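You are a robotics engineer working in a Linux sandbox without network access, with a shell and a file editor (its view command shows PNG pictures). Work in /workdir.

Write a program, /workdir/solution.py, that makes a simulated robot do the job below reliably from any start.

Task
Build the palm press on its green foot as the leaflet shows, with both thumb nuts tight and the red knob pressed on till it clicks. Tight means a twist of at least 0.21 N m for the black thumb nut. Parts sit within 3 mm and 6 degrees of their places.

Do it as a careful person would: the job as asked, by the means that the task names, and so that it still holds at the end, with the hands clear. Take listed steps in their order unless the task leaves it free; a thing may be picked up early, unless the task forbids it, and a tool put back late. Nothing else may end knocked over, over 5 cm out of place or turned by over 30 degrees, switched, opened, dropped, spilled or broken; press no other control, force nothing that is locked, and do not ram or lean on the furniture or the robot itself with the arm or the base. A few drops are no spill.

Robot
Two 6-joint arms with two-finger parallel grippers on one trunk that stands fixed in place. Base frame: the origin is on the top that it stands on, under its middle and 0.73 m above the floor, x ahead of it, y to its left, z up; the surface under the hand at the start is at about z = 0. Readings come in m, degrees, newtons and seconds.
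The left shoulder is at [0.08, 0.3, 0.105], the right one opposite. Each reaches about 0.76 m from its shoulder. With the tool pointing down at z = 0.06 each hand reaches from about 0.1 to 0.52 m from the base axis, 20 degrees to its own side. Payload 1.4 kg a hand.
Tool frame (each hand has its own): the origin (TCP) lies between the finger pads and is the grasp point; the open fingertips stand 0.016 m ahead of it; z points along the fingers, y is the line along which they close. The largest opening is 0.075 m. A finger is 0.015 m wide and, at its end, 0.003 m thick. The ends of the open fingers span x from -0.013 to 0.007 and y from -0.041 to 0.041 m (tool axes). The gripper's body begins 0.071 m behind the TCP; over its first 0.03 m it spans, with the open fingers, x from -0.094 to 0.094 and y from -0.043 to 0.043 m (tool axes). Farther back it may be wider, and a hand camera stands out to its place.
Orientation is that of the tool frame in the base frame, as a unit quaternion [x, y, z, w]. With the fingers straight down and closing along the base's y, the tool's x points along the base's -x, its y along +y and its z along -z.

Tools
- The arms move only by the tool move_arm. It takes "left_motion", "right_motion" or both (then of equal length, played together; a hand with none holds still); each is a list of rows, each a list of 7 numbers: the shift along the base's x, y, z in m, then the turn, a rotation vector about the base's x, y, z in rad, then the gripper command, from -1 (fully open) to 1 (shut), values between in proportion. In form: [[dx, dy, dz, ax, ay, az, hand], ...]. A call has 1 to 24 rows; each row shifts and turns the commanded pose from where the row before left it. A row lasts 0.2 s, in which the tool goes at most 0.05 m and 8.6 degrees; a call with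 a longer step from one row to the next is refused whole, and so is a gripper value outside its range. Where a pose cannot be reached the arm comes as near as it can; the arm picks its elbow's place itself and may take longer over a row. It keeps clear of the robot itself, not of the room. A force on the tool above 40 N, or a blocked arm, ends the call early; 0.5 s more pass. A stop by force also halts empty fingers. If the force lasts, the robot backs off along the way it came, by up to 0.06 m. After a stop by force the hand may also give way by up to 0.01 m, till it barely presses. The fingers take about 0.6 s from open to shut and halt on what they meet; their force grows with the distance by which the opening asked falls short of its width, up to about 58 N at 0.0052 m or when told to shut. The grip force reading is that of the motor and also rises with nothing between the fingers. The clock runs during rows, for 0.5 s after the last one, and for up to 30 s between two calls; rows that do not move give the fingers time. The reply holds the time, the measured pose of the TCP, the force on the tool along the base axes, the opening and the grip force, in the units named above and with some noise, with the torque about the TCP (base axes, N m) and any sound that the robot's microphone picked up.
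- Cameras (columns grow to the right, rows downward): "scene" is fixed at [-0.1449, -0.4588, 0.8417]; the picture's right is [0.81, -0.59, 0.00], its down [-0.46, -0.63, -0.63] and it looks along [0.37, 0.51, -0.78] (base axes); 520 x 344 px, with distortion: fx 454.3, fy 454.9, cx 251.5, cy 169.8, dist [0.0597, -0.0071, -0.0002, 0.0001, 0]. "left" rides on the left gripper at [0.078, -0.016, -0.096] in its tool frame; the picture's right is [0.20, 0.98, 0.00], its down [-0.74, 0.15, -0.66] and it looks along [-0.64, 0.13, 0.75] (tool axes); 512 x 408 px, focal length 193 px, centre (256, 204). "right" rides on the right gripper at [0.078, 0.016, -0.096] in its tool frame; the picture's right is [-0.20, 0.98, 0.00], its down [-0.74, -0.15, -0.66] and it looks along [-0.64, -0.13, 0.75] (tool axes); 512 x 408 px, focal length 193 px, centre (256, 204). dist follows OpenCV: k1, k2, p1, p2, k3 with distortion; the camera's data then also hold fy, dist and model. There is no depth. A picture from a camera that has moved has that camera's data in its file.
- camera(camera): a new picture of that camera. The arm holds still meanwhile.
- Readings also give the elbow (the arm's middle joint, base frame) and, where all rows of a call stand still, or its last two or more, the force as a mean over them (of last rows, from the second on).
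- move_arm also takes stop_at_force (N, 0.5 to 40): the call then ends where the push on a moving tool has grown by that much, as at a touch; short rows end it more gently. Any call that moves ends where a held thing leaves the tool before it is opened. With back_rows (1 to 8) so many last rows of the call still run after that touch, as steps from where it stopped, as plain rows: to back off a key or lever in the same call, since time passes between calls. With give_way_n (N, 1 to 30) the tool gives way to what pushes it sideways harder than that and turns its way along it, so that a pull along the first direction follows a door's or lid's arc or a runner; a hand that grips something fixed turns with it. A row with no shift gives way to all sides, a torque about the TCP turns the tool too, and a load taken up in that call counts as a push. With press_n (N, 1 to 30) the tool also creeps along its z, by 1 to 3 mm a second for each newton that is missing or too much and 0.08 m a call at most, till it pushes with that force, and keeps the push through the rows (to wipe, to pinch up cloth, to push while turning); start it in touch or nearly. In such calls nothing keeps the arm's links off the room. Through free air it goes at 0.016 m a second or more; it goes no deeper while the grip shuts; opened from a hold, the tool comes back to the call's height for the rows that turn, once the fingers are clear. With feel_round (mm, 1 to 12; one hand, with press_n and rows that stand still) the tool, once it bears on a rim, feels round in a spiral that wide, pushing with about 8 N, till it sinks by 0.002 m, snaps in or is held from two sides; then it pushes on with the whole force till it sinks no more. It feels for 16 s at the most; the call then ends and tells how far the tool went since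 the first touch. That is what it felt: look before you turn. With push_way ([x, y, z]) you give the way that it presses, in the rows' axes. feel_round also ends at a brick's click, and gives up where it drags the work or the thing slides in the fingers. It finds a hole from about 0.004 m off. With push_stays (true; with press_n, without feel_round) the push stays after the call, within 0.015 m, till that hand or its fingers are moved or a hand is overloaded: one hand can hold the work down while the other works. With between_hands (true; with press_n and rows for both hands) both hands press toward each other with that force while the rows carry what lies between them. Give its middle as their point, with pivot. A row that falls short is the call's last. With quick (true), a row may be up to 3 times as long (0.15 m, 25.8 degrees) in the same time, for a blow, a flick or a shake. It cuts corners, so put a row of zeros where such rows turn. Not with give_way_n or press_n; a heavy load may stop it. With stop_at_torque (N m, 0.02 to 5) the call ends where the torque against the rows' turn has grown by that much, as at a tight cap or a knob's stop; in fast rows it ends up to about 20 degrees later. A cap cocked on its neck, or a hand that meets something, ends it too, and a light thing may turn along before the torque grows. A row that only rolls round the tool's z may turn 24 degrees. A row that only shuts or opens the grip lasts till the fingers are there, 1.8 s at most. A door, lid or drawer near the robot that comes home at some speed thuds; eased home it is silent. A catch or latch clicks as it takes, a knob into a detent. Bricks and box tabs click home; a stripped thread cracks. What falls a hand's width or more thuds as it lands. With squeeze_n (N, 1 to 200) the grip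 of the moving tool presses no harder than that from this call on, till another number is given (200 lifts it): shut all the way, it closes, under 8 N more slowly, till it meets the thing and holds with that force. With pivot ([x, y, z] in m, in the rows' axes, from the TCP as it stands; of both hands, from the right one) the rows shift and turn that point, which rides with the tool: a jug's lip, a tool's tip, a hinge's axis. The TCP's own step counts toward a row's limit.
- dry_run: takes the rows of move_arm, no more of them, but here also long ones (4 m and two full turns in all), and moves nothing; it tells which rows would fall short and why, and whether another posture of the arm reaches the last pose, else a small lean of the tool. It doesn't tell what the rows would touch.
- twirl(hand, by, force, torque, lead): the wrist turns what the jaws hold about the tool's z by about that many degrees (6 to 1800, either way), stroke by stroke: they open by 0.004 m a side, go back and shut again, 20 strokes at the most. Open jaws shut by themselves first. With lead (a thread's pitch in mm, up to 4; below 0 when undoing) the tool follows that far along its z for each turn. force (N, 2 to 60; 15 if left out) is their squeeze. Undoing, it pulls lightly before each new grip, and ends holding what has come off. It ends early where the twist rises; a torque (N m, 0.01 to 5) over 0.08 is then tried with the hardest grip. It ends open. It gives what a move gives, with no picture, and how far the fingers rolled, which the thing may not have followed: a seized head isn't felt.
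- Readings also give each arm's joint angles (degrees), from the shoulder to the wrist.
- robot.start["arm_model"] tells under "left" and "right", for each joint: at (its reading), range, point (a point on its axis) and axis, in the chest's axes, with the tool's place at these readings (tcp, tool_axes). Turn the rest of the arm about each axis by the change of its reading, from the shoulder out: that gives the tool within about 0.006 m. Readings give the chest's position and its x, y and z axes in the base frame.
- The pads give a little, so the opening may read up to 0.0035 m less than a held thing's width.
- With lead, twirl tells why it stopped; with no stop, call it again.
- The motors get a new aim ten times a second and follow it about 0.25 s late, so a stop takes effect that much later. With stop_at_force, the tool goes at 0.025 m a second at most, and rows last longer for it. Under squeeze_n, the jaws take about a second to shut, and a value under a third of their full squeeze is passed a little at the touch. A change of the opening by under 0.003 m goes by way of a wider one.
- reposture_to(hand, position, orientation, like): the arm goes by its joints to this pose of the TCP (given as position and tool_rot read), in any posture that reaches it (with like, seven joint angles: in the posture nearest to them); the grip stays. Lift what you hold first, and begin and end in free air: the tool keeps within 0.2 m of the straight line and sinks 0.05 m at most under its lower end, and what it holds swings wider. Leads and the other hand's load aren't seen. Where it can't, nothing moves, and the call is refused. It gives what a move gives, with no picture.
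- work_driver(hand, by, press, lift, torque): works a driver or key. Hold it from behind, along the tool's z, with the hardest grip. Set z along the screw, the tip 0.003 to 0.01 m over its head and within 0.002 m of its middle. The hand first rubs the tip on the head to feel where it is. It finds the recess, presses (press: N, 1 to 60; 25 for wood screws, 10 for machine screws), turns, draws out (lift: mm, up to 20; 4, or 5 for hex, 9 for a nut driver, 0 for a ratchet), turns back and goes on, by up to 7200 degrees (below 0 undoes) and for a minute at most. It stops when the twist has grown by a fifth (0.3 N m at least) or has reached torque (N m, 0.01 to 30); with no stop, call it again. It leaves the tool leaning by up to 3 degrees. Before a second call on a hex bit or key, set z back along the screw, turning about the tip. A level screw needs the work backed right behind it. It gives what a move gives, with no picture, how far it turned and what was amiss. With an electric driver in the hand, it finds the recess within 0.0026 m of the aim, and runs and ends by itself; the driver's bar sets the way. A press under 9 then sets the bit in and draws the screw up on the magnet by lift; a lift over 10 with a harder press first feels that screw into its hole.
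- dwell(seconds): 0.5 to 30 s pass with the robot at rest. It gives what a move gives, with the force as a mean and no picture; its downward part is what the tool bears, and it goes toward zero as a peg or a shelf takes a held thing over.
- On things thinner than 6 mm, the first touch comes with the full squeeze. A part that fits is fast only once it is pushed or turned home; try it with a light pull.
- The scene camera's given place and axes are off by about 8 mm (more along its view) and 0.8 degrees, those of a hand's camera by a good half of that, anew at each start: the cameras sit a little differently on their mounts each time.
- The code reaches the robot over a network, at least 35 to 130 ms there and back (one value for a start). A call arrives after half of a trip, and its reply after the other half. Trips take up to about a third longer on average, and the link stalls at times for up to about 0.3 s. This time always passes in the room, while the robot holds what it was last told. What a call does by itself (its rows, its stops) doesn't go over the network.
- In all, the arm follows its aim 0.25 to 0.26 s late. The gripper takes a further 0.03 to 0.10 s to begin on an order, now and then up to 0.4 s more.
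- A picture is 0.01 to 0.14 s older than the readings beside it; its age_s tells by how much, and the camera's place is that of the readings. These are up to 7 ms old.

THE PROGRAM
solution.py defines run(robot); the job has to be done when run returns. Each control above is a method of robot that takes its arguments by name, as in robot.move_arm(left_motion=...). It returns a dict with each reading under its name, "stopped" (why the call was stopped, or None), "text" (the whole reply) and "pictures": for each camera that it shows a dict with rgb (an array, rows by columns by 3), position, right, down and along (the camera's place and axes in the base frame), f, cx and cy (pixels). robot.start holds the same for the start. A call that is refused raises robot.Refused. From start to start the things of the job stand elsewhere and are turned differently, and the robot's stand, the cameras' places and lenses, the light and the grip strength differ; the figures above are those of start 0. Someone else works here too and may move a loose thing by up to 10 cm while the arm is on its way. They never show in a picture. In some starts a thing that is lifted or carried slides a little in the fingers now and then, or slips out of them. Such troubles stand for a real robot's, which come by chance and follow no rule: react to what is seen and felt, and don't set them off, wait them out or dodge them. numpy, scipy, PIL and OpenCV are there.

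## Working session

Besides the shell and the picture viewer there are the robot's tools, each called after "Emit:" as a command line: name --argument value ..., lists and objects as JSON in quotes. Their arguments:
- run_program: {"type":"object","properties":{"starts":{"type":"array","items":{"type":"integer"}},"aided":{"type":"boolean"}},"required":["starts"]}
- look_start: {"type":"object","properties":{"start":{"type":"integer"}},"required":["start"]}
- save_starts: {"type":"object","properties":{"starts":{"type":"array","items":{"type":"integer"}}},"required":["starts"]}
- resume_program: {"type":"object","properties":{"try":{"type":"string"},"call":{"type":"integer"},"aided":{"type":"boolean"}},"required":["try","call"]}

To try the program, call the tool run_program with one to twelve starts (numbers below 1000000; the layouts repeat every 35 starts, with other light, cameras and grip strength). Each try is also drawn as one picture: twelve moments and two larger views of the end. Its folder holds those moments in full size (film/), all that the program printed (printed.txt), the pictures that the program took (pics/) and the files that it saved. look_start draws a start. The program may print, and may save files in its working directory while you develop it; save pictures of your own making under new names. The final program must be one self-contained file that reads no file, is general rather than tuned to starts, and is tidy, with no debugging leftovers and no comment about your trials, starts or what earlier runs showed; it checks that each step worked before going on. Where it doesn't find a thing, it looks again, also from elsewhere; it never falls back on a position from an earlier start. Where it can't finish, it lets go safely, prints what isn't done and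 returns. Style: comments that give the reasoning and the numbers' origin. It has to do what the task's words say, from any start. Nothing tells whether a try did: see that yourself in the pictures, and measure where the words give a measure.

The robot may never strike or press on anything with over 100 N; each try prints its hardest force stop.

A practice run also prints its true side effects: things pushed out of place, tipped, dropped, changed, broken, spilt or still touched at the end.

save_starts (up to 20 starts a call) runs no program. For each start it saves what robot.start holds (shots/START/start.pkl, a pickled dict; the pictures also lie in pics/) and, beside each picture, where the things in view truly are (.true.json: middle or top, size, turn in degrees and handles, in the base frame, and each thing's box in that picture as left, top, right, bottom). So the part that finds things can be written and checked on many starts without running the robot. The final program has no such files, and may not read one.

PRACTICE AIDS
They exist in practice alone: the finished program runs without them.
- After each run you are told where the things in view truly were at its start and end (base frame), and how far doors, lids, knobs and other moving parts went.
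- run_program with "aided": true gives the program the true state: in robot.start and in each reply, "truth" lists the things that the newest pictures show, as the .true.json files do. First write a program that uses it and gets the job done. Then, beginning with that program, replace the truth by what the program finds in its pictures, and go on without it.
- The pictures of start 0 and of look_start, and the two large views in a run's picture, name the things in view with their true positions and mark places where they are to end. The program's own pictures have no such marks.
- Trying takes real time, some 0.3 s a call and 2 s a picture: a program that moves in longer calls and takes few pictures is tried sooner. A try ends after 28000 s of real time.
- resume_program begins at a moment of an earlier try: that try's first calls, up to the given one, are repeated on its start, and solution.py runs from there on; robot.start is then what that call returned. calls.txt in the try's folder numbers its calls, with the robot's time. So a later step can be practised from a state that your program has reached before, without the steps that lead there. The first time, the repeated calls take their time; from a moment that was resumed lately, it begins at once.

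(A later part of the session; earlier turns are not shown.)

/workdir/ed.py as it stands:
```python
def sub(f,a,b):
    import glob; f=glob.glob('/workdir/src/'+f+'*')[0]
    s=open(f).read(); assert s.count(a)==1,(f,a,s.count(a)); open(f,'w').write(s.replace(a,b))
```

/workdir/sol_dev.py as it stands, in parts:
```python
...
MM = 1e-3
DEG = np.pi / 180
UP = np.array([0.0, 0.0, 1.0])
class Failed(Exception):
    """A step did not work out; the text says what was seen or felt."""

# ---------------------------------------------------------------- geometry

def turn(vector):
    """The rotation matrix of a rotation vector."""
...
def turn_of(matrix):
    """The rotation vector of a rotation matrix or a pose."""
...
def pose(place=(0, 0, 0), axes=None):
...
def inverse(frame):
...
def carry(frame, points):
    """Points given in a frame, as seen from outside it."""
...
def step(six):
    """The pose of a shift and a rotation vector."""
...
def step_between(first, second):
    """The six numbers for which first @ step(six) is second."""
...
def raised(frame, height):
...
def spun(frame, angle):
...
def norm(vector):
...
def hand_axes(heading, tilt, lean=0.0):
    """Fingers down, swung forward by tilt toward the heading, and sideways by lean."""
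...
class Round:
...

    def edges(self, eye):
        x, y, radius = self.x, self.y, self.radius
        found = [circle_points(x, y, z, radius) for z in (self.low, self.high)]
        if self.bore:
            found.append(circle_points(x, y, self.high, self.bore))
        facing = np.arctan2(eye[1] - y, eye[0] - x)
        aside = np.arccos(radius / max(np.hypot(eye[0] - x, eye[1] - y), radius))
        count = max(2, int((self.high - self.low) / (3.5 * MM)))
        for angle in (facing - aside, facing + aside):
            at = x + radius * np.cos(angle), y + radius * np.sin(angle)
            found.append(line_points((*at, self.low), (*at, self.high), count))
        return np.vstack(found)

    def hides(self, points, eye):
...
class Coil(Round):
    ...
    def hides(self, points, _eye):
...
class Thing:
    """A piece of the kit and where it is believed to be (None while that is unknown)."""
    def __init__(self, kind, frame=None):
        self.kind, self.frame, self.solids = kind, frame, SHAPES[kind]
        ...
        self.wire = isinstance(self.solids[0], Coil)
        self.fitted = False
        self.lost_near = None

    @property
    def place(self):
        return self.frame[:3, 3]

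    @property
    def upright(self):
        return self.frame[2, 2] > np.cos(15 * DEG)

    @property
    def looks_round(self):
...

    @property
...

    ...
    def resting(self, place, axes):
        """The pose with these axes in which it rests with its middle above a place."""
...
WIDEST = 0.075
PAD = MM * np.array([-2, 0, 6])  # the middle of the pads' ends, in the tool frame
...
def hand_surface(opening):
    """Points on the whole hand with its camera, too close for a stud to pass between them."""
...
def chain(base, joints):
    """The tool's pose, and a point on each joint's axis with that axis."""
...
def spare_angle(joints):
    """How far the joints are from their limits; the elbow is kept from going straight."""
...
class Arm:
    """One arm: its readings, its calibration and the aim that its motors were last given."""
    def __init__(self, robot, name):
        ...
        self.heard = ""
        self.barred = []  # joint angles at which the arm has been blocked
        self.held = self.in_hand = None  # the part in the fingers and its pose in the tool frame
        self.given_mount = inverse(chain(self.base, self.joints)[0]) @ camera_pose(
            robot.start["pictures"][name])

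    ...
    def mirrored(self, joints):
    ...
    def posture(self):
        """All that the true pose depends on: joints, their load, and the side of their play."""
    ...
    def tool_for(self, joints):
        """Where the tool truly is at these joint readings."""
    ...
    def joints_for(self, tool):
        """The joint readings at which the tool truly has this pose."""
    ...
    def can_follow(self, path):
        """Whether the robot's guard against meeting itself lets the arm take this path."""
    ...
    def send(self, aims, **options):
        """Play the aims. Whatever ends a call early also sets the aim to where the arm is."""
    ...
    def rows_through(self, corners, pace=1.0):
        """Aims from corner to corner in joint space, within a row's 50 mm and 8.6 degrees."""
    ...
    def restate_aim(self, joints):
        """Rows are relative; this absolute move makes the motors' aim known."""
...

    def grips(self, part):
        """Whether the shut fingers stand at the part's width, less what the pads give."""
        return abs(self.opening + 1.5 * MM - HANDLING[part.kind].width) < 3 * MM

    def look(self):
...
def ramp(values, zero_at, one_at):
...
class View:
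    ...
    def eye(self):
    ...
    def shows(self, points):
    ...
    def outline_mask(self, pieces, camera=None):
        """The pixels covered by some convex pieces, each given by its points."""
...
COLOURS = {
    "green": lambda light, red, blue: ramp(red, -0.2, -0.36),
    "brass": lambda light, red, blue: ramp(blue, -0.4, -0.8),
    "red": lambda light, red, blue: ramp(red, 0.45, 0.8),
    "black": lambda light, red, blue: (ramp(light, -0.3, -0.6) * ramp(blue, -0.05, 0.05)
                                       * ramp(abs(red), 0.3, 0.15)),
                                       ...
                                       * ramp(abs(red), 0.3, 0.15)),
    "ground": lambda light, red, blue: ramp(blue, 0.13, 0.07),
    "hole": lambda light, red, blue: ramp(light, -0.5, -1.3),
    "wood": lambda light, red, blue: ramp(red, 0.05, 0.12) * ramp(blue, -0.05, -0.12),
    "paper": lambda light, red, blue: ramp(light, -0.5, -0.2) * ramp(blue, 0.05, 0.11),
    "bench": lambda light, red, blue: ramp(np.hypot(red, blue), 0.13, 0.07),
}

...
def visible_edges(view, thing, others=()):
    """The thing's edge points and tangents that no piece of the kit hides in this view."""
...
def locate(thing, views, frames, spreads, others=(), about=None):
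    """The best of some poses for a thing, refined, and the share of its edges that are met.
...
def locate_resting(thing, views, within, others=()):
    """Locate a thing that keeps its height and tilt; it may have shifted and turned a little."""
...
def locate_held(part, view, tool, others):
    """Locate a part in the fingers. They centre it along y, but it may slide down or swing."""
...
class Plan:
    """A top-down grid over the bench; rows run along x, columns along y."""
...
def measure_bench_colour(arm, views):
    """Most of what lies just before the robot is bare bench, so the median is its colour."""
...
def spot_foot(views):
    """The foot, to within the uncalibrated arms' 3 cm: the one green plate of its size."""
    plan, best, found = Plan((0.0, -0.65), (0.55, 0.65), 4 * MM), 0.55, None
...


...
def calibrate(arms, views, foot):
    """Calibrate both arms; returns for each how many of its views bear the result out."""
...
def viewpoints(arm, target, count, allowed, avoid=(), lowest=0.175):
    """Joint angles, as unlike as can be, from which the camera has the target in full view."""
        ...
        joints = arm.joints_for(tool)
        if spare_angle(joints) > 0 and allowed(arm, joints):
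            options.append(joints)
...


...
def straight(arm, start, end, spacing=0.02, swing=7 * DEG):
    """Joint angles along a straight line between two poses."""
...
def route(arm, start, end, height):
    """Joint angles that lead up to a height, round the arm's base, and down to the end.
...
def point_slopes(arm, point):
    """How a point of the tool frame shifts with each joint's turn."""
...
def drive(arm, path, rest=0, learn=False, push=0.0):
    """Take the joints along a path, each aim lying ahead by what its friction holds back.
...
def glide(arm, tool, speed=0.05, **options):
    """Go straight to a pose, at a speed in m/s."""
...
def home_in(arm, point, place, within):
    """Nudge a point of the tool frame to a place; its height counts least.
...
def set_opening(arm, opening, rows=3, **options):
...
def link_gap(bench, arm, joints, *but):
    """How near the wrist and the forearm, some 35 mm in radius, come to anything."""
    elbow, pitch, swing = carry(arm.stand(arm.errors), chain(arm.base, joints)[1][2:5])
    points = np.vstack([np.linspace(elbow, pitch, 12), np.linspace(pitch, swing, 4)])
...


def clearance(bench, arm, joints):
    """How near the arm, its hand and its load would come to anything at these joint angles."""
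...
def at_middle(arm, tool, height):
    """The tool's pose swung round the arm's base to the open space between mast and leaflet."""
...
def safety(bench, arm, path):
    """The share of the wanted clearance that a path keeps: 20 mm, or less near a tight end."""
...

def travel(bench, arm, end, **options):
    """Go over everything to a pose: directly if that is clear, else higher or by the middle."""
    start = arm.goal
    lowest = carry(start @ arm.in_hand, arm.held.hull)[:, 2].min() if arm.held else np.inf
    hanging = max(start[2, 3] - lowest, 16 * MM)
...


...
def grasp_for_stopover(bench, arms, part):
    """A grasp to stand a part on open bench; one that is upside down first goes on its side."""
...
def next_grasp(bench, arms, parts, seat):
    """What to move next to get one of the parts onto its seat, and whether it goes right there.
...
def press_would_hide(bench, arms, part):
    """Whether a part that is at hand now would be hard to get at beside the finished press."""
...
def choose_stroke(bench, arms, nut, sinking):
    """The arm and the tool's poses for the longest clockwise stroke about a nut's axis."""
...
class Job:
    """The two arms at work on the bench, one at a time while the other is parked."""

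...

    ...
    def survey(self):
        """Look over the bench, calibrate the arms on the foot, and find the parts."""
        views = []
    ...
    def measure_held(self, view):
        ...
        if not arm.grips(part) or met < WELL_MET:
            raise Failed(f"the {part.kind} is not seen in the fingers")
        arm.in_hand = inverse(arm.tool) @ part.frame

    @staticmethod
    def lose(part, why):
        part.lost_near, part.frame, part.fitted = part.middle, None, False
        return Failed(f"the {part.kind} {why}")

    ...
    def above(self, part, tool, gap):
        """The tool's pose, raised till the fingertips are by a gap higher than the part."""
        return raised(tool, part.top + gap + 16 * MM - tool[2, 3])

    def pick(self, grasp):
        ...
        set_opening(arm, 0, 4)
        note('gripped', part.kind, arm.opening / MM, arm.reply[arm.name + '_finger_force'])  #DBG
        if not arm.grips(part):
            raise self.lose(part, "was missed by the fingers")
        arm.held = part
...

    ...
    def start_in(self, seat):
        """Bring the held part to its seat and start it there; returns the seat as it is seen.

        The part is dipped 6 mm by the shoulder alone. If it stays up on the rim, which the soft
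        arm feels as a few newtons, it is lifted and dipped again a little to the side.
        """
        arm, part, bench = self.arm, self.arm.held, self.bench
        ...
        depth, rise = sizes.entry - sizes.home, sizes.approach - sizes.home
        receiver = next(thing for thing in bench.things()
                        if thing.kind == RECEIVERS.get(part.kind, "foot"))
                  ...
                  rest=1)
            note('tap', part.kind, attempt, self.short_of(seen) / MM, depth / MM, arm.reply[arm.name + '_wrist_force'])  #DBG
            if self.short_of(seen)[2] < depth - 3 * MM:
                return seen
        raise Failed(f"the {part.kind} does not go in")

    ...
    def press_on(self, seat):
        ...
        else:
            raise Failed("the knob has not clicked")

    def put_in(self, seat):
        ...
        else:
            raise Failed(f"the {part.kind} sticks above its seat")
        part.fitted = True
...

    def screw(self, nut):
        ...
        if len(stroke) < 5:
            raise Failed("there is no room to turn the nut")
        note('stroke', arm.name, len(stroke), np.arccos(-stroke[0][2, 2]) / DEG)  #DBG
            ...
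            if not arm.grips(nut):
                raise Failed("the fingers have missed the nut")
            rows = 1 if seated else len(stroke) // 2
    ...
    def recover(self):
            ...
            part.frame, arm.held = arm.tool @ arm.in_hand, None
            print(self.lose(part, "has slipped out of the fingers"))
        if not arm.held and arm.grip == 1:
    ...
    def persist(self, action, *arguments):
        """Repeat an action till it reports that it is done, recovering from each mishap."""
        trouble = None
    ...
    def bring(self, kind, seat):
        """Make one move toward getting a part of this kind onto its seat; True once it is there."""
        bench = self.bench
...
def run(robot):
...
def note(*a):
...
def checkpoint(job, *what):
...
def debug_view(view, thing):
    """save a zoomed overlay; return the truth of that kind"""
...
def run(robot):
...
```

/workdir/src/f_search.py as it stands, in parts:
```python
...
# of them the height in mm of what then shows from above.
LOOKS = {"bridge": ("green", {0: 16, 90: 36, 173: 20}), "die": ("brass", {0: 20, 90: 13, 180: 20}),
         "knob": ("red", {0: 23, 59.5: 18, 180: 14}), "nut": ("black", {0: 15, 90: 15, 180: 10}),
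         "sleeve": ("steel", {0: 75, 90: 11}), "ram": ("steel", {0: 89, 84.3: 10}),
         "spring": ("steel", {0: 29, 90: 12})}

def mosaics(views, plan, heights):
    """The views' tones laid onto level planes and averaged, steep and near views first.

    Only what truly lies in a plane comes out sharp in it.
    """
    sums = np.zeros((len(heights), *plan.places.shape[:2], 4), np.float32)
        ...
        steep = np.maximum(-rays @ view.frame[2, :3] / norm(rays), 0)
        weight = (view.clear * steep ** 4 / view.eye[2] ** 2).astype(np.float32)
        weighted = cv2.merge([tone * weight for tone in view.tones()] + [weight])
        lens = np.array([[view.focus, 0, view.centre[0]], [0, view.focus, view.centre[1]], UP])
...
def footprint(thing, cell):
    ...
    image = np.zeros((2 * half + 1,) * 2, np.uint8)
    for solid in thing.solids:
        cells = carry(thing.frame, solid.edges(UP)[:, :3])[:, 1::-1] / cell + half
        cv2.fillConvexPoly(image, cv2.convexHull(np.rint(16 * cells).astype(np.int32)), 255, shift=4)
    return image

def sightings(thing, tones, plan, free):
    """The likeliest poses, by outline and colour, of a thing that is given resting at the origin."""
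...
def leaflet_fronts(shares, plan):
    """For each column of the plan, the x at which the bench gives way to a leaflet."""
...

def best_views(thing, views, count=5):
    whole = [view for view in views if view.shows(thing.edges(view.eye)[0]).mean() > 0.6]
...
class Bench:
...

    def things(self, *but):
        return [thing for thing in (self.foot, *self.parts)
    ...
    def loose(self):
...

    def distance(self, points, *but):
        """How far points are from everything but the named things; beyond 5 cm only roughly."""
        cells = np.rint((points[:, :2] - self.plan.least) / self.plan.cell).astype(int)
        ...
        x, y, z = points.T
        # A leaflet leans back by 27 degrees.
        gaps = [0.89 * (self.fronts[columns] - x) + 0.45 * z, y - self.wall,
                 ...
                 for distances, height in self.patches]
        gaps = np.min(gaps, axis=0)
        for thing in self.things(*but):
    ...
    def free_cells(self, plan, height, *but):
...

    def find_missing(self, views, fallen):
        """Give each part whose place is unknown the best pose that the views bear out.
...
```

```bash
cd /workdir
python3 - <<'E'
from ed import sub
# ---- shapes
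sub('b_','''        self.fitted = False
        self.lost_near = None
''','''        # A part that is there has a third or more of its edges met, the spring's thin wire a
        # fifth; clutter stays under these shares.
        self.least_met = 0.15 if self.wire else 0.24
        self.fitted = False
        self.hints = []  # poses to check first while it is missing
''')
sub('a_','''# ---------------------------------------------------------------- geometry
''','''class Hopeless(Exception):
    """Trying again would not help."""


# ---------------------------------------------------------------- geometry
''')
# ---- vision
sub('d_','''    "ground": lambda light, red, blue: ramp(blue, 0.13, 0.07),
    "hole": lambda light, red, blue: ramp(light, -0.5, -1.3),
''','')
sub('d_','''    "bench": lambda light, red, blue: ramp(np.hypot(red, blue), 0.13, 0.07),
''','')
# ---- search
s=open('src/f_search.py').read()
s=s.replace('"bridge": ("green", {0: 16, 90: 36, 173: 20})','"bridge": ("green", {0: 16})')
s=s.replace('def mosaics(views, plan, heights):','def mosaics(views, plan, heights, in_the_way=()):')
s=s.replace('''    Only what truly lies in a plane comes out sharp in it.
''','''    Only what truly lies in a plane comes out sharp in it. Tall pieces in the way are left out.
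''')
s=s.replace('''        weight = (view.clear * steep ** 4 / view.eye[2] ** 2).astype(np.float32)
''','''        clear = view.clear > view.outline_mask(in_the_way)
        weight = (clear * steep ** 4 / view.eye[2] ** 2).astype(np.float32)
''')
s=s.replace('''    for solid in thing.solids:
        cells = carry(thing.frame, solid.edges(UP)[:, :3])[:, 1::-1] / cell + half
        cv2.fillConvexPoly(image, cv2.convexHull(np.rint(16 * cells).astype(np.int32)), 255, shift=4)
''','''    for points in thing.pieces():
        sixteenths = np.rint(16 * (points[:, 1::-1] / cell + half)).astype(np.int32)
        cv2.fillConvexPoly(image, cv2.convexHull(sixteenths), 255, shift=4)
''')
a=s.index('def best_views'); b=s.index('    def things(self')
s=s[:a]+'''def best_views(thing, views, others):
    """The five nearest views that show most of a thing."""
    def shows_most(view):
        shown = view.shows(visible_edges(view, thing, others)[0])
        return shown.sum() > 0.5 * len(visible_edges(view, thing)[0])

    return sorted(filter(shows_most, views), key=lambda view: norm(view.eye - thing.place))[:5]


class Bench:
    """The foot, the parts, and all else that the hands have to keep clear of."""

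    def __init__(self, views, foot):
        self.foot = foot
        self.parts = [Thing(kind) for kind in (*LOOKS, "sleeve", "nut")]
        self.fixed = [Thing("robot", pose())]
        self.plan = plan = Plan((-0.06, -0.9), (0.66, 0.7), 2 * MM)
        paper, wood = (COLOURS[name](*mosaics(views, plan, [0])[0]) for name in ("paper", "wood"))
        self.fronts = leaflet_fronts(paper, plan)
        walled = paper[abs(plan.places[:, 0, 0] - 0.25) < 0.1].mean(0) > 0.4
        self.wall = plan.places[0, walled & (plan.places[0, :, 1] < -0.42), 1].max(initial=-0.9)
        # Wooden holders: their holes are closed, then all that is as narrow as a part is dropped.
        wood = (wood > 0.5).astype(np.uint8)
        for change, size in ((cv2.MORPH_CLOSE, 22 * MM), (cv2.MORPH_OPEN, 45 * MM)):
            wood = cv2.morphologyEx(wood, change, np.ones((int(size / plan.cell) | 1,) * 2))
        self.to_holders = plan.cell * np.minimum(cv2.distanceTransform(1 - wood, cv2.DIST_L2, 5), 1000)

'''+s[b:]
s=s.replace('''    def distance(self, points, *but):
        """How far points''','''    def missing(self):
        return [part for part in self.parts if part.frame is None]

    def distance(self, points, *but):
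        """How far points''')
a=s.index('        # A leaflet leans back'); b=s.index('        gaps = np.min(gaps')
s=s[:a]+'''        gaps = [0.89 * (self.fronts[columns] - x) + 0.45 * z,  # a leaflet leans back by 27 degrees
                y - self.wall - 55 * MM,  # the joints' motors stand out sideways
                np.hypot(self.to_holders[rows, columns], np.maximum(z - 38 * MM, 0)),
                2 * z,  # the bench's height is known best, so half the gap to it will do
                *(thing.distance(points) for thing in self.fixed)]
'''+s[b:]
a=s.index('    def find_missing')
s=s[:a]+'''    def likely_places(self, views, fallen):
        """Sightings of the missing kinds. They stand on the bench, or have fallen and may then
        lie in any way, also on the foot.
        """
        plan = Plan((-0.03, self.foot.place[1] - 0.5), (0.6, self.foot.place[1] + 0.4), 2 * MM)
        floors = {0: self.free_cells(plan, 5 * MM)}
        if fallen:
            floors[18 * MM] = self.free_cells(plan, 27 * MM) & (
                self.free_cells(plan, 5 * MM, self.foot) > floors[0])
        guesses, heights = [], []
        for kind, floor in itertools.product(sorted({part.kind for part in self.missing()}), floors):
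            for tilt in LOOKS[kind][1] if fallen else [0]:
                thing = Thing(kind)
                thing.frame = thing.resting(floor * UP, turn([tilt * DEG, 0, 0]))
                guesses.append((thing, floors[floor]))
                heights.append(floor + LOOKS[kind][1][tilt] * MM)
        tall = [points for thing in self.things() for points in thing.pieces()
                if points[:, 2].max() > 0.05]
        return [(score, Thing(guess.kind, frame))
                for (guess, free), tones in zip(guesses, mosaics(views, plan, heights, tall))
                for score, frame in sightings(guess, tones, plan, free) if score > 0.1]

    def find_missing(self, views, fallen):
        """Give each missing part the best pose that the views bear out, or else a hint."""
        hinted = [(0.4, Thing(part.kind, frame)) for part in self.missing() for frame in part.hints]
        known, checked = self.things(), []
        for score, thing in hinted + self.likely_places(views, fallen):
            thing.frame, met = locate_resting(thing, best_views(thing, views, known), 7 * MM, known)
            checked.append((score * met, met, thing))
        for score, met, thing in sorted(checked, key=lambda each: -each[0]):
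            part = next((part for part in self.missing() if part.kind == thing.kind), None)
            if part and all(norm((other.middle - thing.middle)[:2]) > 18 * MM
                            for other in self.loose()):
                note('sighted', part.kind, thing.middle, thing.frame[2, 2], met, score / (met + 1e-9)) if met > thing.least_met and score > 0.062 or not part.hints else None  #DBG
                # Outline, colour and edges together give chance likenesses 0.055 at most.
                if met > thing.least_met and score > 0.062:
                    part.frame = thing.frame
                part.hints = part.hints or [thing.frame]


'''
open('src/f_search.py','w').write(s)
sub('b_','''    def edges(self, eye):
        """Points on the edges and outlines''','''    def pieces(self):
        return [carry(self.frame, solid.edges(UP)[:, :3]) for solid in self.solids]

    def edges(self, eye):
        """Points on the edges and outlines''')
# ---- arm
sub('c_','''        self.barred = []  # joint angles at which the arm has been blocked
        self.held = self.in_hand = None  # the part in the fingers and its pose in the tool frame
''','''        self.barred = []  # joint angles at which a try has failed
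        self.grasp = self.in_hand = None  # how a part was taken, and its pose in the tool frame
''')
sub('c_','''    def grips(self, part):
        """Whether the shut fingers stand at the part's width, less what the pads give."""
        return abs(self.opening + 1.5 * MM - HANDLING[part.kind].width) < 3 * MM
''','''    @property
    def held(self):
        return self.grasp and self.grasp.part

    def grips(self, width):
        """Whether the shut fingers stand at a width, less what the pads give."""
        return abs(self.opening + 1.5 * MM - width) < 3 * MM
''')
# ---- motion
sub('g_','chain(arm.base, joints)[1][2:5])','chain(arm.base, joints + arm.errors[0])[1][2:5])')
sub('g_','''def travel(bench, arm, end, **options):
    """Go over everything to a pose: directly if that is clear, else higher or by the middle."""
    start = arm.goal
''','''def guard_allows(arm, tool):
    """Whether the robot lets the arm come down into a pose; it is barred if not."""
    middle = at_middle(arm, tool, 0.2)
    if arm.can_follow(route(arm, arm.goal, middle, 0.2) + route(arm, middle, tool, 0.2)):
        return True
    arm.barred += 2 * [arm.joints_for(tool)]
    note('guard refuses', tool[:3, 3])  #DBG
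    return False


def travel(bench, arm, end, **options):
    """Go over everything to a pose: directly if that is clear, else higher or by the middle."""
    start = arm.goal
    if norm((end - start)[:2, 3]) < 10 * MM and norm(turn_of(inverse(start) @ end)) < 15 * DEG:
        glide(arm, end, **options)
        return
''')
sub('e_','if spare_angle(joints) > 0 and allowed','if spare_angle(joints) > DEG and allowed')
E
cat > src/h_grasp.py <<'E'
# ---------------------------------------------------------------- choosing a grasp

Handling = collections.namedtuple("Handling", "width heights home entry approach")
Hold = collections.namedtuple("Hold", "in_hand width")
Grasp = collections.namedtuple("Grasp", "merit part arm hold lift put")

# For each part in mm: its width where it is gripped; heights on it for the pads, best first;
# and the heights of its underside where it belongs, where it meets its seat on the way down,
# and where it is clear of all that stands round the seat.
HANDLING = {kind: Handling(*(MM * np.array(size) for size in sizes)) for kind, sizes in {
    "die": (26, [23, 12, 4], 10, 18, 25),
    "sleeve": (22, [50, 66], 18, 123, 130),
    "bridge": (36, [14, 18], 93, 123, 130),
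    "nut": (30, [15, 18, 11, 1], 116.5, 123, 130),
    "spring": (23, [19, 29], 109, 117, 124),
    "ram": (28, [86], 57, 117, 146),
    "knob": (42, [21, 26, 17], 147, 158, 165)}.items()}
BRIDGE_HOLDS = MM * np.array([0, -25, 25, -50, 50])  # along its length
SPARE, RELEASE = 14 * MM, 8 * MM  # the opening beyond a part's width, to take it and to let go
# At about 15 degrees the pads lie under the wrist, which then bears a push best.
BEST_TILT = 15 * DEG
# Tilts at which a part may be let go on the bench, best first. Squat ones right themselves.
STOPOVER_TILTS = {"die": [[0], [-15, 15], [-90, 90, -78, 78, -102, 102]],
                  "nut": [[0], [-15, 15], [-90, 90, -82, 82, -98, 98]],
                  "knob": [[0], [-10, 10], [-60, 60, -75, 75]], "spring": [[0], [-10, 10]]}
STROKE_STEP = 7.5 * DEG  # what one row turns a nut by


def holding(spot, tilt):
    """A part's pose in the tool frame. The hand tilts about the line between the pads."""
    axes = hand_axes(0, tilt)
    return inverse(pose(spot - axes @ PAD, axes))


def possible_holds(part, squared):
    """Ways to hold a part, each with a liking from 0 to 1, best first."""
    fallen = 0 if part.upright else np.arccos(np.clip(part.frame[2, 2], -1, 1))
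    tilts = {way * fallen + tilt * DEG for way in (-1, 1)
             for tilt in range(-40, 61, 10 if part.upright else 4)}
    sizes = HANDLING[part.kind]
    holds = [((1 - 0.12 * rank - 6 * abs(along)) * (0.3 + 0.7 * np.exp(-abs(tilt - BEST_TILT) / 3)),
              Hold(holding([along, 0, height], tilt), sizes.width))
             for rank, height in enumerate(sizes.heights) for tilt in sorted(tilts)
             for along in (BRIDGE_HOLDS if part.kind == "bridge" else [0])]
    if part.kind == "bridge" and not squared:  # its round bushing can be taken from any side
        holds += [(0.6, Hold(spun(holding(28 * MM * UP, tilt * DEG), heading * DEG), 18 * MM))
                  for tilt in (0, 10, -10) for heading in range(30, 151, 20)]
    return sorted(holds, key=lambda each: -each[0])


def look_alikes(part, frame):
    """The poses of a part that cannot be told from this one."""
    frames = [spun(frame, angle * DEG) for angle in range(0, 360, 10)]
    if abs(frame[2, 2]) < 0.9:  # of a lying part's turns, only those keep the fingers level
        frames = [spun(frame, np.arctan2(frame[2, 1], frame[2, 0]) + half) for half in (0, np.pi)]
        if part.kind in ("sleeve", "spring"):
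            frames += [each @ pose(part.height * UP, turn([np.pi, 0, 0])) for each in frames]
    return frames[::18] if part.kind == "bridge" else frames


@functools.lru_cache(maxsize=None)
def hand_round(width, spare):
    """Points on the hand, open round a part and shut on it, and their distance from the pads."""
    shut = hand_surface(width)
    points = np.vstack([hand_surface(width + spare),
                        shut[(shut[:, 2] < -15 * MM) & (shut[:, 2] > -58 * MM)]])
    return points, norm(points - PAD)


def hand_room(bench, part, tool, width, spare):
    """The room for the hand at a part: 0 is none, 1 is ample.

    Errors of angle count the more, the farther a point of the hand is from the pads.
    """
    hand, far = hand_round(width, spare)
    gaps = bench.distance(carry(tool, hand), part)
    return ((gaps - 0.5 * MM - 0.02 * far) / (2.5 * MM + 0.09 * far)).min()


def best_pose(bench, arm, part, frames, hold, rise, spare, least):
    """Of some poses, the best to hold a part in, and up to a height above it.

    Returns (merit, pose). A merit of 1 means ample room for hand and joints; what does not
    beat the least one is passed over.
    """
    hand, options = hand_round(hold.width, spare)[0], []
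    for frame in frames:
        tool = frame @ inverse(hold.in_hand)
        if (hand @ tool[2, :3]).min() + tool[2, 3] < 0:
            continue
        low, high = arm.joints_for(tool), arm.joints_for(raised(tool, rise))
        reach = min(spare_angle(low), spare_angle(high)) / (6 * DEG) + 0.2
        ease = 1 - 0.03 * abs(low[5]) - 0.1 * abs(low[4])
        failures = sum(abs(low - joints).max() < 12 * DEG for joints in arm.barred)
        options.append((min(reach, ease) * 0.3 ** failures, frame, tool, low))
    best = 0, None
    for bound, frame, tool, low in sorted(options, key=lambda option: -option[0]):
        if bound <= max(best[0], least):
            break
        room = hand_room(bench, part, tool, hold.width, spare)
        if room > 0:
            room = min(room, link_gap(bench, arm, low, part) / 0.02)
        merit = bound * min(1, np.tanh(1.5 * room) / 0.9)
        if merit > max(best[0], least):
            best = merit, frame
    return best


def choose_grasp(bench, arms, part, goals, rise, squared=False):
    """The grasp that best serves both to lift a part and to lower it into one of some poses."""
    best = Grasp(0, part, None, None, None, None)
    for (liking, hold), arm in itertools.product(possible_holds(part, squared), arms):
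        if liking <= best.merit:
            break
        up, lift = best_pose(bench, arm, part, look_alikes(part, part.frame), hold, 0.03,
                             SPARE, best.merit / liking)
        if up:
            down, put = best_pose(bench, arm, part, goals, hold, rise, RELEASE,
                                  best.merit / liking / up)
            if down:
                best = Grasp(liking * up * down, part, arm, hold, lift, put)
    return best


def grasp_for_seat(bench, arms, part, seat):
    sizes = HANDLING[part.kind]
    return choose_grasp(bench, arms, part, look_alikes(part, seat), sizes.approach - sizes.home,
                        squared=True)


E
sed -n '/^def grasp_for_stopover/,$p' src_v3/h_grasp.py >> src/h_grasp.py
python3 - <<'E'
from ed import sub
sub('h_','raise Failed(f"no hand','raise Hopeless(f"no hand')
sub('h_','''            return (spare_angle(joints) > 0 and link_gap(bench, arm, joints) > 0.015
                    and hand_room(bench, nut, raised(tool, -sinking), SPARE) > 0.25)''','''            return (spare_angle(joints) > 0 and link_gap(bench, arm, joints) > 0.015
                    and hand_room(bench, nut, raised(tool, -sinking), sizes.width, SPARE) > 0.25)''')
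sub('h_','    best = 0, None, []\n','    best, sizes = (0, None, []), HANDLING["nut"]\n')
sub('h_','HANDLING["nut"].holds[0]','sizes.heights[0]')
E
```

```text
(no output)
```

```bash
cd /workdir && cat > src/i_job.py <<'E'
# ---------------------------------------------------------------- the job

# Joint angles of the left arm; the right one mirrors them. The lookouts together show the
# whole bench from above, with the arm high up and well inside the bench's edges.
RAISED = DEG * np.array([0, -15, 97, 80, 0, 0])
PARKED = DEG * np.array([3, -38, 100, 45, 0, 0])
LOOKOUTS = DEG * np.array([
    (-15, -15, 97, 80, 0, 0), (-40, -15, 97, 84, 0, -60), (3, 0, 82, 84, 0, -40),
    (-10, -15, 97, 84, 20, -75), (-10, -25, 105, 84, 20, -110), (-38, -22, 103, 84, -20, 40),
    (-30, 0, 82, 84, 0, 75), (-15, -25, 105, 84, -20, 110), (10, -15, 97, 84, -20, 110),
    (10, -15, 97, 84, -20, 40)])
# How freely a fit may move a part whose place is known but for the calibration's last errors.
KNOWN = [0.8 * MM, 0.8 * MM, 0.5 * MM, 0.1 * DEG, 0.1 * DEG, 0.2 * DEG]

# The leaflet's steps: the part, and how far along the foot its seat lies.
STEPS = [("die", 0), ("sleeve", -0.05), ("sleeve", 0.05), ("bridge", 0), ("nut", -0.05),
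         ("nut", 0.05), ("spring", 0), ("ram", 0), ("knob", 0)]
RECEIVERS = {"nut": "bridge", "spring": "bridge", "ram": "bridge", "knob": "ram"}  # else the foot
THREAD_PITCH, NUT_DOWN = 1.25 * MM, 109 * MM  # M8; the height of the bridge's top
# Joint friction alone reads as a twist of up to 0.12 N m. A squeeze of 15 N slips at about
# 0.23 N m, so it runs a nut down without harm. Tight is the task's 0.21, that friction and a margin.
SEATED_TWIST, TIGHT_TWIST, RUNNING_SQUEEZE, FULL_SQUEEZE = 0.17, 0.4, 15, 200


def above(part, tool, gap):
    """The tool's pose, raised till the fingertips are by a gap higher than the part."""
    return raised(tool, part.top + gap + 16 * MM - tool[2, 3])


def settled(part, frame):
    """The pose that a part tips into when it is let go on the bench."""
    tilt = np.arccos(np.clip(frame[2, 2], -1, 1))
    change = min((DEG * rest - tilt for rest in LOOKS[part.kind][1]), key=abs)
    axis = np.cross(UP, frame[:3, 2])
    return part.resting(carry(frame, part.height / 2 * UP) * (1, 1, 0),
                        turn(change * axis / (norm(axis) + 1e-9)) @ frame[:3, :3])


def lose(part, why, *hints):
    """Mark a part as missing; returns the failure that tells of it."""
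    part.hints, part.frame, part.fitted = [part.frame, *hints], None, False
    return Failed(f"the {part.kind} {why}")


class Job:
    """The two arms at work on the bench, one at a time while the other is parked."""

    def __init__(self, robot):
        self.arms = [Arm(robot, name) for name in ("left", "right")]
        self.arm = self.arms[0]
        self.bench = None

    def park(self):
        parked = self.arm.mirrored(PARKED)
        if abs(self.arm.aim - parked).max() > 5 * DEG:
            travel(self.bench, self.arm, self.arm.tool_for(parked))

    def use(self, arm):
        if arm is not self.arm:
            self.park()
            self.arm = arm

    # ------------------------------------------------------------ looking

    def look_out(self, lookouts):
        views = []
        for arm in self.arms:
            for joints in arm.mirrored(lookouts):
                drive(arm, [joints], rest=2)
                views.append(arm.look())
            drive(arm, [arm.mirrored(PARKED)])
            measure_bench_colour(arm, views[-len(lookouts):])
        return views

    def look_at_foot(self, foot, earlier):
        """Views of the foot in new postures, high up and short of the leaflet behind it."""
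        def surely_clear(arm, joints):
            tool = arm.tool_for(joints)
            front = carry(tool, hand_surface(WIDEST))[:, 0].max()
            return (front < max(foot.place[0] + 0.06, 0.44) and tool[0, 3] > 0.14
                    and arm.side * tool[1, 3] > -0.14)

        views = []
        for arm in self.arms:
            used = [view.posture[0] for view in earlier if view.arm is arm]
            for joints in viewpoints(arm, foot.place + 0.03 * UP, 7, surely_clear, used):
                path = route(arm, arm.goal, arm.tool_for(joints), 0.17)
                if arm.can_follow(path):
                    drive(arm, path, rest=2, learn=True)
                    views.append(arm.look())
            drive(arm, route(arm, arm.goal, arm.tool_for(arm.mirrored(PARKED)), 0.17))
        return views

    def survey(self):
        """Look over the bench, calibrate the arms on the foot, and find the parts."""
        for arm in self.arms:
            arm.send(arm.rows_through([arm.joints + DEG * np.array([0, -10, 0, 3, 0, 0]), RAISED]))
            arm.restate_aim(arm.mirrored(LOOKOUTS[0]))
        views = self.look_out(LOOKOUTS)
        foot = spot_foot(views)
        if foot is None:
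            views += self.look_out(LOOKOUTS * (1, 1, 1, 0.9, 0, -1))
            foot = spot_foot(views)
        if foot is None:
            raise Hopeless("the green foot is nowhere in sight")
        close = []
        for _ in range(3):
            close += self.look_at_foot(foot, close)
            agreeing = calibrate(self.arms, views + close, foot)
            note('calibrated', agreeing, foot.frame[:2])  #DBG
            if min(agreeing) >= 7:  # six numbers from each view, for 30 unknowns
                break
        else:
            raise Hopeless("the views of the foot do not agree with one another")
        self.bench = Bench(views + close, foot)
        self.bench.find_missing(views + close, fallen=False)

    def search(self):
        """Look for the missing parts from nearby: first where they may be, then all over."""
        bench, views = self.bench, []
        spots = [np.array([x, bench.foot.place[1] + y, 0]) for x in (0.1, 0.27, 0.44)
                 for y in (-0.36, -0.14, 0.08, 0.3)]
        for part in bench.missing():
            hint = (part.hints or [bench.foot.frame])[0][:3, 3] * (1, 1, 0)
            spots = sorted([hint, *spots], key=lambda spot, hint=hint: norm(spot - hint))
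            while part.frame is None:
                if not spots:
                    raise Hopeless(f"the {part.kind} is nowhere to be seen")
                views += self.look_at(spots.pop(0) + 0.02 * UP)
                bench.find_missing(views, fallen=True)

    def look_at(self, spot):
        """Three views of a spot by the handier arm, or as many as there is a safe way to."""
        def allowed(arm, joints):
            eye = (arm.tool_for(joints) @ arm.given_mount)[:3, 3]
            past = spot + 0.03 * (eye - spot) / norm(eye - spot)
            return (not any(thing.hides(past[None], eye)[0] for thing in self.bench.things())
                    and clearance(self.bench, arm, joints) > 0.025)

        views = []
        for arm in sorted(self.arms, key=lambda arm: abs(norm(spot - arm.base) - 0.33)):
            for joints in viewpoints(arm, spot, 3 - len(views), allowed, lowest=0.14):
                self.use(arm)
                set_opening(arm, WIDEST, 1)
                way = find_way(self.bench, arm, arm.tool_for(joints))
                if way:
                    drive(arm, way, rest=2)
                    views.append(arm.look())
        return views

    def check_resting(self, part):
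        """Measure a part that should be resting before the hand; returns how far off it is."""
        view = self.arm.look()
        frame, met = locate_resting(part, [view], 10 * MM, self.bench.things(part))
        note('measure', part.kind, ((frame - part.frame)[:3, 3] / MM).round(1), met, debug_view(view, Thing(part.kind, frame)))  #DBG
        if met < part.least_met:
            raise lose(part, "is not where it was expected")
        expected, part.frame = part.middle, frame
        return norm(part.middle - expected)

    def check_held(self):
        """Measure the part in the fingers; returns the view."""
        arm, part = self.arm, self.arm.held
        part.frame, view = arm.tool @ arm.in_hand, arm.look()
        frame, met = locate_held(part, view, arm.tool, self.bench.things(part))
        note('held', part.kind, (step_between(part.frame, frame) / ([MM] * 3 + [DEG] * 3)).round(1), met, debug_view(view, Thing(part.kind, frame)))  #DBG
        if not arm.grips(arm.grasp.hold.width) or met < part.least_met:
            raise Failed(f"the {part.kind} is not seen in the fingers")
        part.frame, arm.in_hand = frame, inverse(arm.tool) @ frame
        return view

    # ------------------------------------------------------------ handling

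    def pick(self, grasp):
        arm, part, (planned, width) = self.arm, grasp.part, grasp.hold
        part.frame = grasp.lift
        tool = part.frame @ inverse(planned)
        arm.barred.append(arm.joints_for(tool))
        set_opening(arm, width + SPARE, 1, squeeze_n=FULL_SQUEEZE)
        travel(self.bench, arm, above(part, tool, 0.02), rest=2, learn=True)
        if self.check_resting(part) > 6 * MM:
            raise Failed(f"the {part.kind} has moved")
        tool = part.frame @ inverse(planned)
        glide(arm, above(part, tool, 6 * MM), 0.04, rest=2, learn=True)
        glide(arm, tool, rest=2, learn=True)
        home_in(arm, PAD, carry(tool, PAD), 0.7 * MM)
        arm.in_hand = inverse(arm.tool) @ part.frame
        arm.in_hand = squared_up(arm.in_hand, planned)
        set_opening(arm, 0, 4)
        note('gripped', part.kind, arm.opening / MM, arm.reply[arm.name + '_finger_force'])  #DBG
        if not arm.grips(width):
            raise lose(part, "was missed by the fingers")
        arm.grasp = grasp._replace(lift=part.frame)
        glide(arm, raised(arm.goal, 0.03), 0.06, rest=1)
        self.check_held()
        slide = step_between(pose(-PAD) @ planned, pose(-PAD) @ arm.in_hand)
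        if norm(carry(arm.in_hand @ inverse(planned), PAD) - PAD) > 8 * MM or norm(slide[3:]) > 8 * DEG:
            raise Failed(f"the {part.kind} has slid in the fingers")
        arm.barred.pop()

    def carry_to(self, frame):
        """Carry the held part to a pose in free air, and see how it then lies in the fingers."""
        travel(self.bench, self.arm, frame @ inverse(self.arm.in_hand), rest=1)
        self.check_held()

    def let_go(self, frame):
        """Open and draw back; returns how far the part is then seen from this pose."""
        arm, part = self.arm, self.arm.held
        drive(arm, [arm.joints])  # a strained arm would jump as the fingers open
        opening, arm.grasp, part.frame = arm.grasp.hold.width + RELEASE, None, frame
        set_opening(arm, opening)
        glide(arm, above(part, arm.goal, 0.02), rest=1)
        return self.check_resting(part)

    def set_down(self, frame):
        arm = self.arm
        self.carry_to(raised(frame, 15 * MM))
        glide(arm, raised(frame, 4 * MM) @ inverse(arm.in_hand), 0.02, rest=2, learn=True)
        glide(arm, raised(frame, -MM) @ inverse(arm.in_hand), 0.01, rest=1)
        self.let_go(settled(arm.held, frame))

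    def short_of(self, seat):
        """How far the held part is still above its seat."""
        return (self.arm.tool @ self.arm.in_hand - seat)[2, 3]

    def start_in(self, seat):
        """Bring the held part to its seat and start it there; returns the seat as it is seen.

        The part is dipped 6 mm by the shoulder alone. If it stays up on the rim, which the soft
        arm feels as a few newtons, it is lifted and dipped again a little to the side.
        """
        arm, part, bench = self.arm, self.arm.held, self.bench
        sizes = HANDLING[part.kind]
        depth, rise = sizes.entry - sizes.home, sizes.approach - sizes.home
        started = (5 if part.kind == "knob" else 3) * MM  # under the knob the spring gives too
        receiver = next(thing for thing in bench.things()
                        if thing.kind == RECEIVERS.get(part.kind, "foot"))
        self.carry_to(raised(seat, rise + 10 * MM))
        for attempt in range(9):
            if attempt % 3 == 0:
                glide(arm, raised(seat, rise) @ inverse(arm.in_hand), 0.02, rest=2,
                      learn=attempt == 0)
                if attempt == 0: checkpoint(self, 'hover', part.kind, seat)  #DBG
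                frame, met = locate(receiver, [self.check_held()], receiver.frame[None], KNOWN,
                                    bench.things(receiver))
                note('receiver', (frame - receiver.frame)[:3, 3] / MM, met)  #DBG
                seen = frame @ inverse(receiver.frame) @ seat
            tip = arm.in_hand[:3, 3]
            sink = point_slopes(arm, tip)[:, 1]
            aside = turn(2.4 * attempt * UP)[0] * 0.5 * MM * np.sqrt(attempt)  # a sunflower spiral
            hover = pose(depth * UP + aside + 4 * MM * sink / sink[2]) @ seen
            glide(arm, hover @ inverse(arm.in_hand), rest=2, learn=attempt == 0)
            home_in(arm, tip, hover[:3, 3], 0.4 * MM)
            note('hover', (arm.tool @ arm.in_hand - seen)[:3, 3] / MM, turn_of(arm.tool @ arm.in_hand @ inverse(seen)) / DEG)  #DBG
            drive(arm, [arm.joints - np.eye(6)[1] * down * MM / sink[2] for down in range(2, 11, 2)],
                  rest=1)
            note('tap', part.kind, attempt, (depth - self.short_of(seen)) / MM, arm.reply[arm.name + '_wrist_force'])  #DBG
            if self.short_of(seen) < depth - started:
                return seen
        raise Failed(f"the {part.kind} does not go in")

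    def press_on(self, seat):
        """Press the knob ever harder till it clicks, which takes about 5 N."""
        arm = self.arm
        for force in range(3, 19, 3):
            below = raised(seat, self.short_of(seat) - 2 * MM)
            drive(arm, [arm.joints_for(below @ inverse(arm.in_hand))], rest=1, push=force)
            note('press', force, self.short_of(seat) / MM, arm.reply[arm.name + '_wrist_force'], arm.heard)  #DBG
            if "snap" in arm.heard or "click" in arm.heard:
                glide(arm, raised(seat, -MM) @ inverse(arm.in_hand), 0.04, rest=1)
                return
        raise Failed("the knob has not clicked")

    def slide_home(self, seat):
        """Lower a started part; if it binds, push a little. A spring would then leap off."""
        arm, part = self.arm, self.arm.held
        for push in [0] if part.wire else [0, 4, 8]:
            glide(arm, raised(seat, -MM) @ inverse(arm.in_hand), 0.04, rest=1, push=push)
            note('home', part.kind, push, self.short_of(seat) / MM, arm.reply[arm.name + '_wrist_force'])  #DBG
            if self.short_of(seat) < 2.5 * MM:
                return
        self.check_held()
        if self.short_of(seat) > 4 * MM:
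            raise Failed(f"the {part.kind} sticks above its seat")

    def put_in(self, seat):
        arm, part = self.arm, self.arm.held
        arm.barred.append(arm.joints_for(seat @ inverse(arm.in_hand)))
        arm.heard = ""
        finish = self.press_on if part.kind == "knob" else self.slide_home
        finish(self.start_in(seat))
        if self.let_go(seat) > 3 * MM:
            part.frame = seat
            raise lose(part, "does not seem to sit right")

    def screw(self, nut):
        """Run a nut down in long strokes with a light grip. Before it can seat, which would
        twist it out of that grip, go on with the hardest one in small steps till it is tight.
        """
        width, begun_at = HANDLING["nut"].width, nut.place[2]
        arm, stroke = choose_stroke(self.bench, self.arms, nut, begun_at - NUT_DOWN)
        if len(stroke) < 5:
            raise Hopeless("there is no room to turn the nut")
        note('stroke', arm.name, len(stroke), np.arccos(-stroke[0][2, 2]) / DEG)  #DBG

        def path(tools, lower=0.0):
            return [arm.joints_for(raised(tool, nut.place[2] - begun_at - lower)) for tool in tools]

        self.use(arm)
        set_opening(arm, width + SPARE, 1)
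        travel(self.bench, arm, above(nut, stroke[0], 0.01))
        glide(arm, stroke[0], 0.04, rest=2, learn=True)
        turns, twist, per_row = 0, 0, STROKE_STEP / (2 * np.pi)
        while twist < TIGHT_TWIST and turns < 9:
            turns_left = (nut.place[2] - NUT_DOWN) / THREAD_PITCH
            running = twist < SEATED_TWIST and turns_left > 0.25 + len(stroke) * per_row
            set_opening(arm, 0, 1 if running else 4,
                        squeeze_n=RUNNING_SQUEEZE if running else FULL_SQUEEZE)
            if not arm.grips(width):
                raise Failed("the fingers have missed the nut")
            twists = []  #DBG
            done = 1
            while done < len(stroke) and twist < (SEATED_TWIST if running else TIGHT_TWIST):
                rows = len(stroke) // 2 if running else 2 if twist < SEATED_TWIST else 1
                tools, done = stroke[done:done + rows], done + rows
                # For its first turn the nut is pressed down a little, so that the thread takes.
                drive(arm, path(tools, 1.5 * MM * (turns < 1)), rest=int(not running))
                turns += len(tools) * per_row
                nut.frame[2, 3] = max(begun_at - turns * THREAD_PITCH, NUT_DOWN)
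                twist = arm.reply[arm.name + "_torque"][2]
                twists.append(twist)  #DBG
            note('turned', turns, twists, arm.opening / MM, arm.reply[arm.name + '_finger_force'], (arm.tool - arm.goal)[:3, 3] / MM)  #DBG
            drive(arm, [arm.joints])
            set_opening(arm, width + SPARE, 1 if running else 2)
            if twist < TIGHT_TWIST:
                drive(arm, path(stroke[:done][::-1]))
        glide(arm, above(nut, arm.goal, 0.02))
        arm.restate_aim(arm.target)  # so many rows add up to an error of about half a degree
        if twist < TIGHT_TWIST or nut.place[2] > NUT_DOWN + THREAD_PITCH:
            raise Failed("the nut has not come down tight on the bridge")
        return True

    # ------------------------------------------------------------ the steps

    def bring(self, kind, seat):
        """Make one move toward getting a part of this kind onto its seat; True once it is there."""
        bench = self.bench
        parts = [part for part in bench.loose() if part.kind == kind]
        for part in parts:
            if part.upright and norm(part.place - seat[:3, 3]) < 3.5 * MM:
                part.frame, part.fitted = seat.copy(), True
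                return True
        hidden = [part for part in bench.loose() if part.kind in RECEIVERS and kind not in RECEIVERS
                  and norm(part.place - bench.foot.place) < 0.15
                  and press_would_hide(bench, self.arms, part)]
        grasp, direct = hidden and grasp_for_stopover(bench, self.arms, hidden[0]), False
        if not (grasp and grasp.merit):
            grasp, direct = next_grasp(bench, self.arms, parts, seat)
        note('grasp', grasp.part.kind, grasp.merit, grasp.arm.name, carry(inverse(grasp.hold.in_hand), PAD) / MM, np.arctan2(grasp.hold.in_hand[0, 2], -grasp.hold.in_hand[2, 2]) / DEG, direct or grasp.put[:3, 3])  #DBG
        self.use(grasp.arm)
        if all(guard_allows(grasp.arm, frame @ inverse(grasp.hold.in_hand))
               for frame in (grasp.lift, grasp.put)):
            self.pick(grasp)
            (self.put_in if direct else self.set_down)(grasp.put)
        return False

    def recover(self):
        """After a mishap: free the hand, and put what it still holds back where it was."""
        arm, grasp = self.arm, self.arm.grasp
        if grasp:
            set_opening(arm, 0)  # gives empty fingers the time to shut
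            if not arm.grips(grasp.hold.width):
                grasp.part.frame, arm.grasp = arm.tool @ arm.in_hand, None
                print(lose(grasp.part, "has slipped out of the fingers", grasp.put))
        if not arm.held and arm.grip == 1:
            set_opening(arm, arm.opening + RELEASE)
        if arm.tool[2, 3] < 0.25:
            glide(arm, raised(arm.tool, 0.02 if arm.held else 0.04))
        arm.restate_aim(arm.target)
        checkpoint(self, 'trouble')  #DBG
        if arm.held:
            self.set_down(grasp.lift)

    def persist(self, action, *arguments):
        """Repeat an action till it reports that it is done, recovering from each mishap."""
        troubled = False
        for _ in range(20):
            try:
                if troubled:
                    self.recover()
                    troubled = False
                self.search()
                if action(*arguments):
                    for arm in self.arms:
                        arm.barred.clear()
                    return
            except (Failed, self.arm.robot.Refused) as mishap:
                troubled = True
                print(mishap)
                note('TROUBLE', mishap)  #DBG
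        raise Hopeless("too many tries have failed")

    def fit(self, kind, along):
        seat = self.bench.foot.frame @ pose([along, 0, HANDLING[kind].home])
        checkpoint(self, 'before', kind, along)  #DBG
        self.persist(self.bring, kind, seat)
        if kind == "nut":
            checkpoint(self, 'screw', along)  #DBG
            self.persist(self.screw,
                         min(self.bench.parts, key=lambda part: norm(part.place - seat[:3, 3])))

    def leave(self):
        """End with the hands empty and clear of the work."""
        for attempt in range(3):
            with contextlib.suppress(Failed, self.arm.robot.Refused):
                if attempt or self.arm.grip == 1:
                    self.recover()
                self.park()
                return
        print(f"The {self.arm.name} arm could not be parked.")


def run(robot):
    job, steps = Job(robot), list(STEPS)
    try:
        job.survey()
        while steps:
            job.fit(*steps[0])
            del steps[0]
        print("The press is built, both nuts are tight and the knob has clicked.")
    except (Hopeless, Failed, robot.Refused) as why:
        print(f"Stopped, as {why}. Not fitted: {', '.join(kind for kind, _ in steps)}.")
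    if job.bench:
        job.leave()
E
python3 - <<'E'
from ed import sub
s=open('src/g_motion.py').read()
a=s.index('def travel(')
s=s[:a]+'''def find_way(bench, arm, end):
    """A path over everything to a pose: direct if that is clear, else higher or by the middle."""
    start = arm.goal
    if norm((end - start)[:2, 3]) < 10 * MM and norm(turn_of(inverse(start) @ end)) < 15 * DEG:
        return straight(arm, start, end, 0.01)
    lowest = carry(start @ arm.in_hand, arm.held.hull)[:, 2].min() if arm.held else np.inf
    hanging = max(start[2, 3] - lowest, 16 * MM)
    low = hanging + 0.025 + max(thing.top for thing in bench.things(arm.held))
    best = 0.3, None
    for height, detour in itertools.product((low, low + 0.05, low + 0.1), (False, True)):
        stops = [start, end]
        if detour:
            stops[1:1] = [at_middle(arm, tool, height) for tool in (start, end)]
        path = [joints for pair in zip(stops, stops[1:]) for joints in route(arm, *pair, height)]
        share = safety(bench, arm, [arm.target] + path)
        if share > best[0] and arm.can_follow(path):
            best = share, path
            if share > 0.8:
                break
    note('travel', arm.name, end[:3, 3], 'safety', best[0], len(best[1] or []), height, detour)  #DBG
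    return best[1]


def travel(bench, arm, end, **options):
    way = find_way(bench, arm, end)
    if way is None:
        raise Failed(f"the {arm.name} arm has no clear way")
    drive(arm, way, **options)


'''
open('src/g_motion.py','w').write(s)
sub('i_','''        arm.in_hand = inverse(arm.tool) @ part.frame
        arm.in_hand = squared_up(arm.in_hand, planned)
''','''        # The fingers will centre and square the part along their y; the other errors stay.
        off = step_between(pose(PAD), inverse(arm.tool) @ tool @ pose(PAD)) * (1, 0, 1, 0, 1, 0)
        arm.in_hand = pose(PAD) @ step(off) @ pose(-PAD) @ planned
''')
sub('i_','''        slide = step_between(pose(-PAD) @ planned, pose(-PAD) @ arm.in_hand)
        if norm(carry(arm.in_hand @ inverse(planned), PAD) - PAD) > 8 * MM or norm(slide[3:]) > 8 * DEG:
''','''        off = step_between(pose(PAD), arm.in_hand @ inverse(planned) @ pose(PAD))
        if norm(off[:3]) > 8 * MM or norm(off[3:]) > 8 * DEG:
''')
E
python3 build.py x; python3 -m pyflakes sol_dev.py 2>&1 | head
```

```text
python3.13: No module named pyflakes
```

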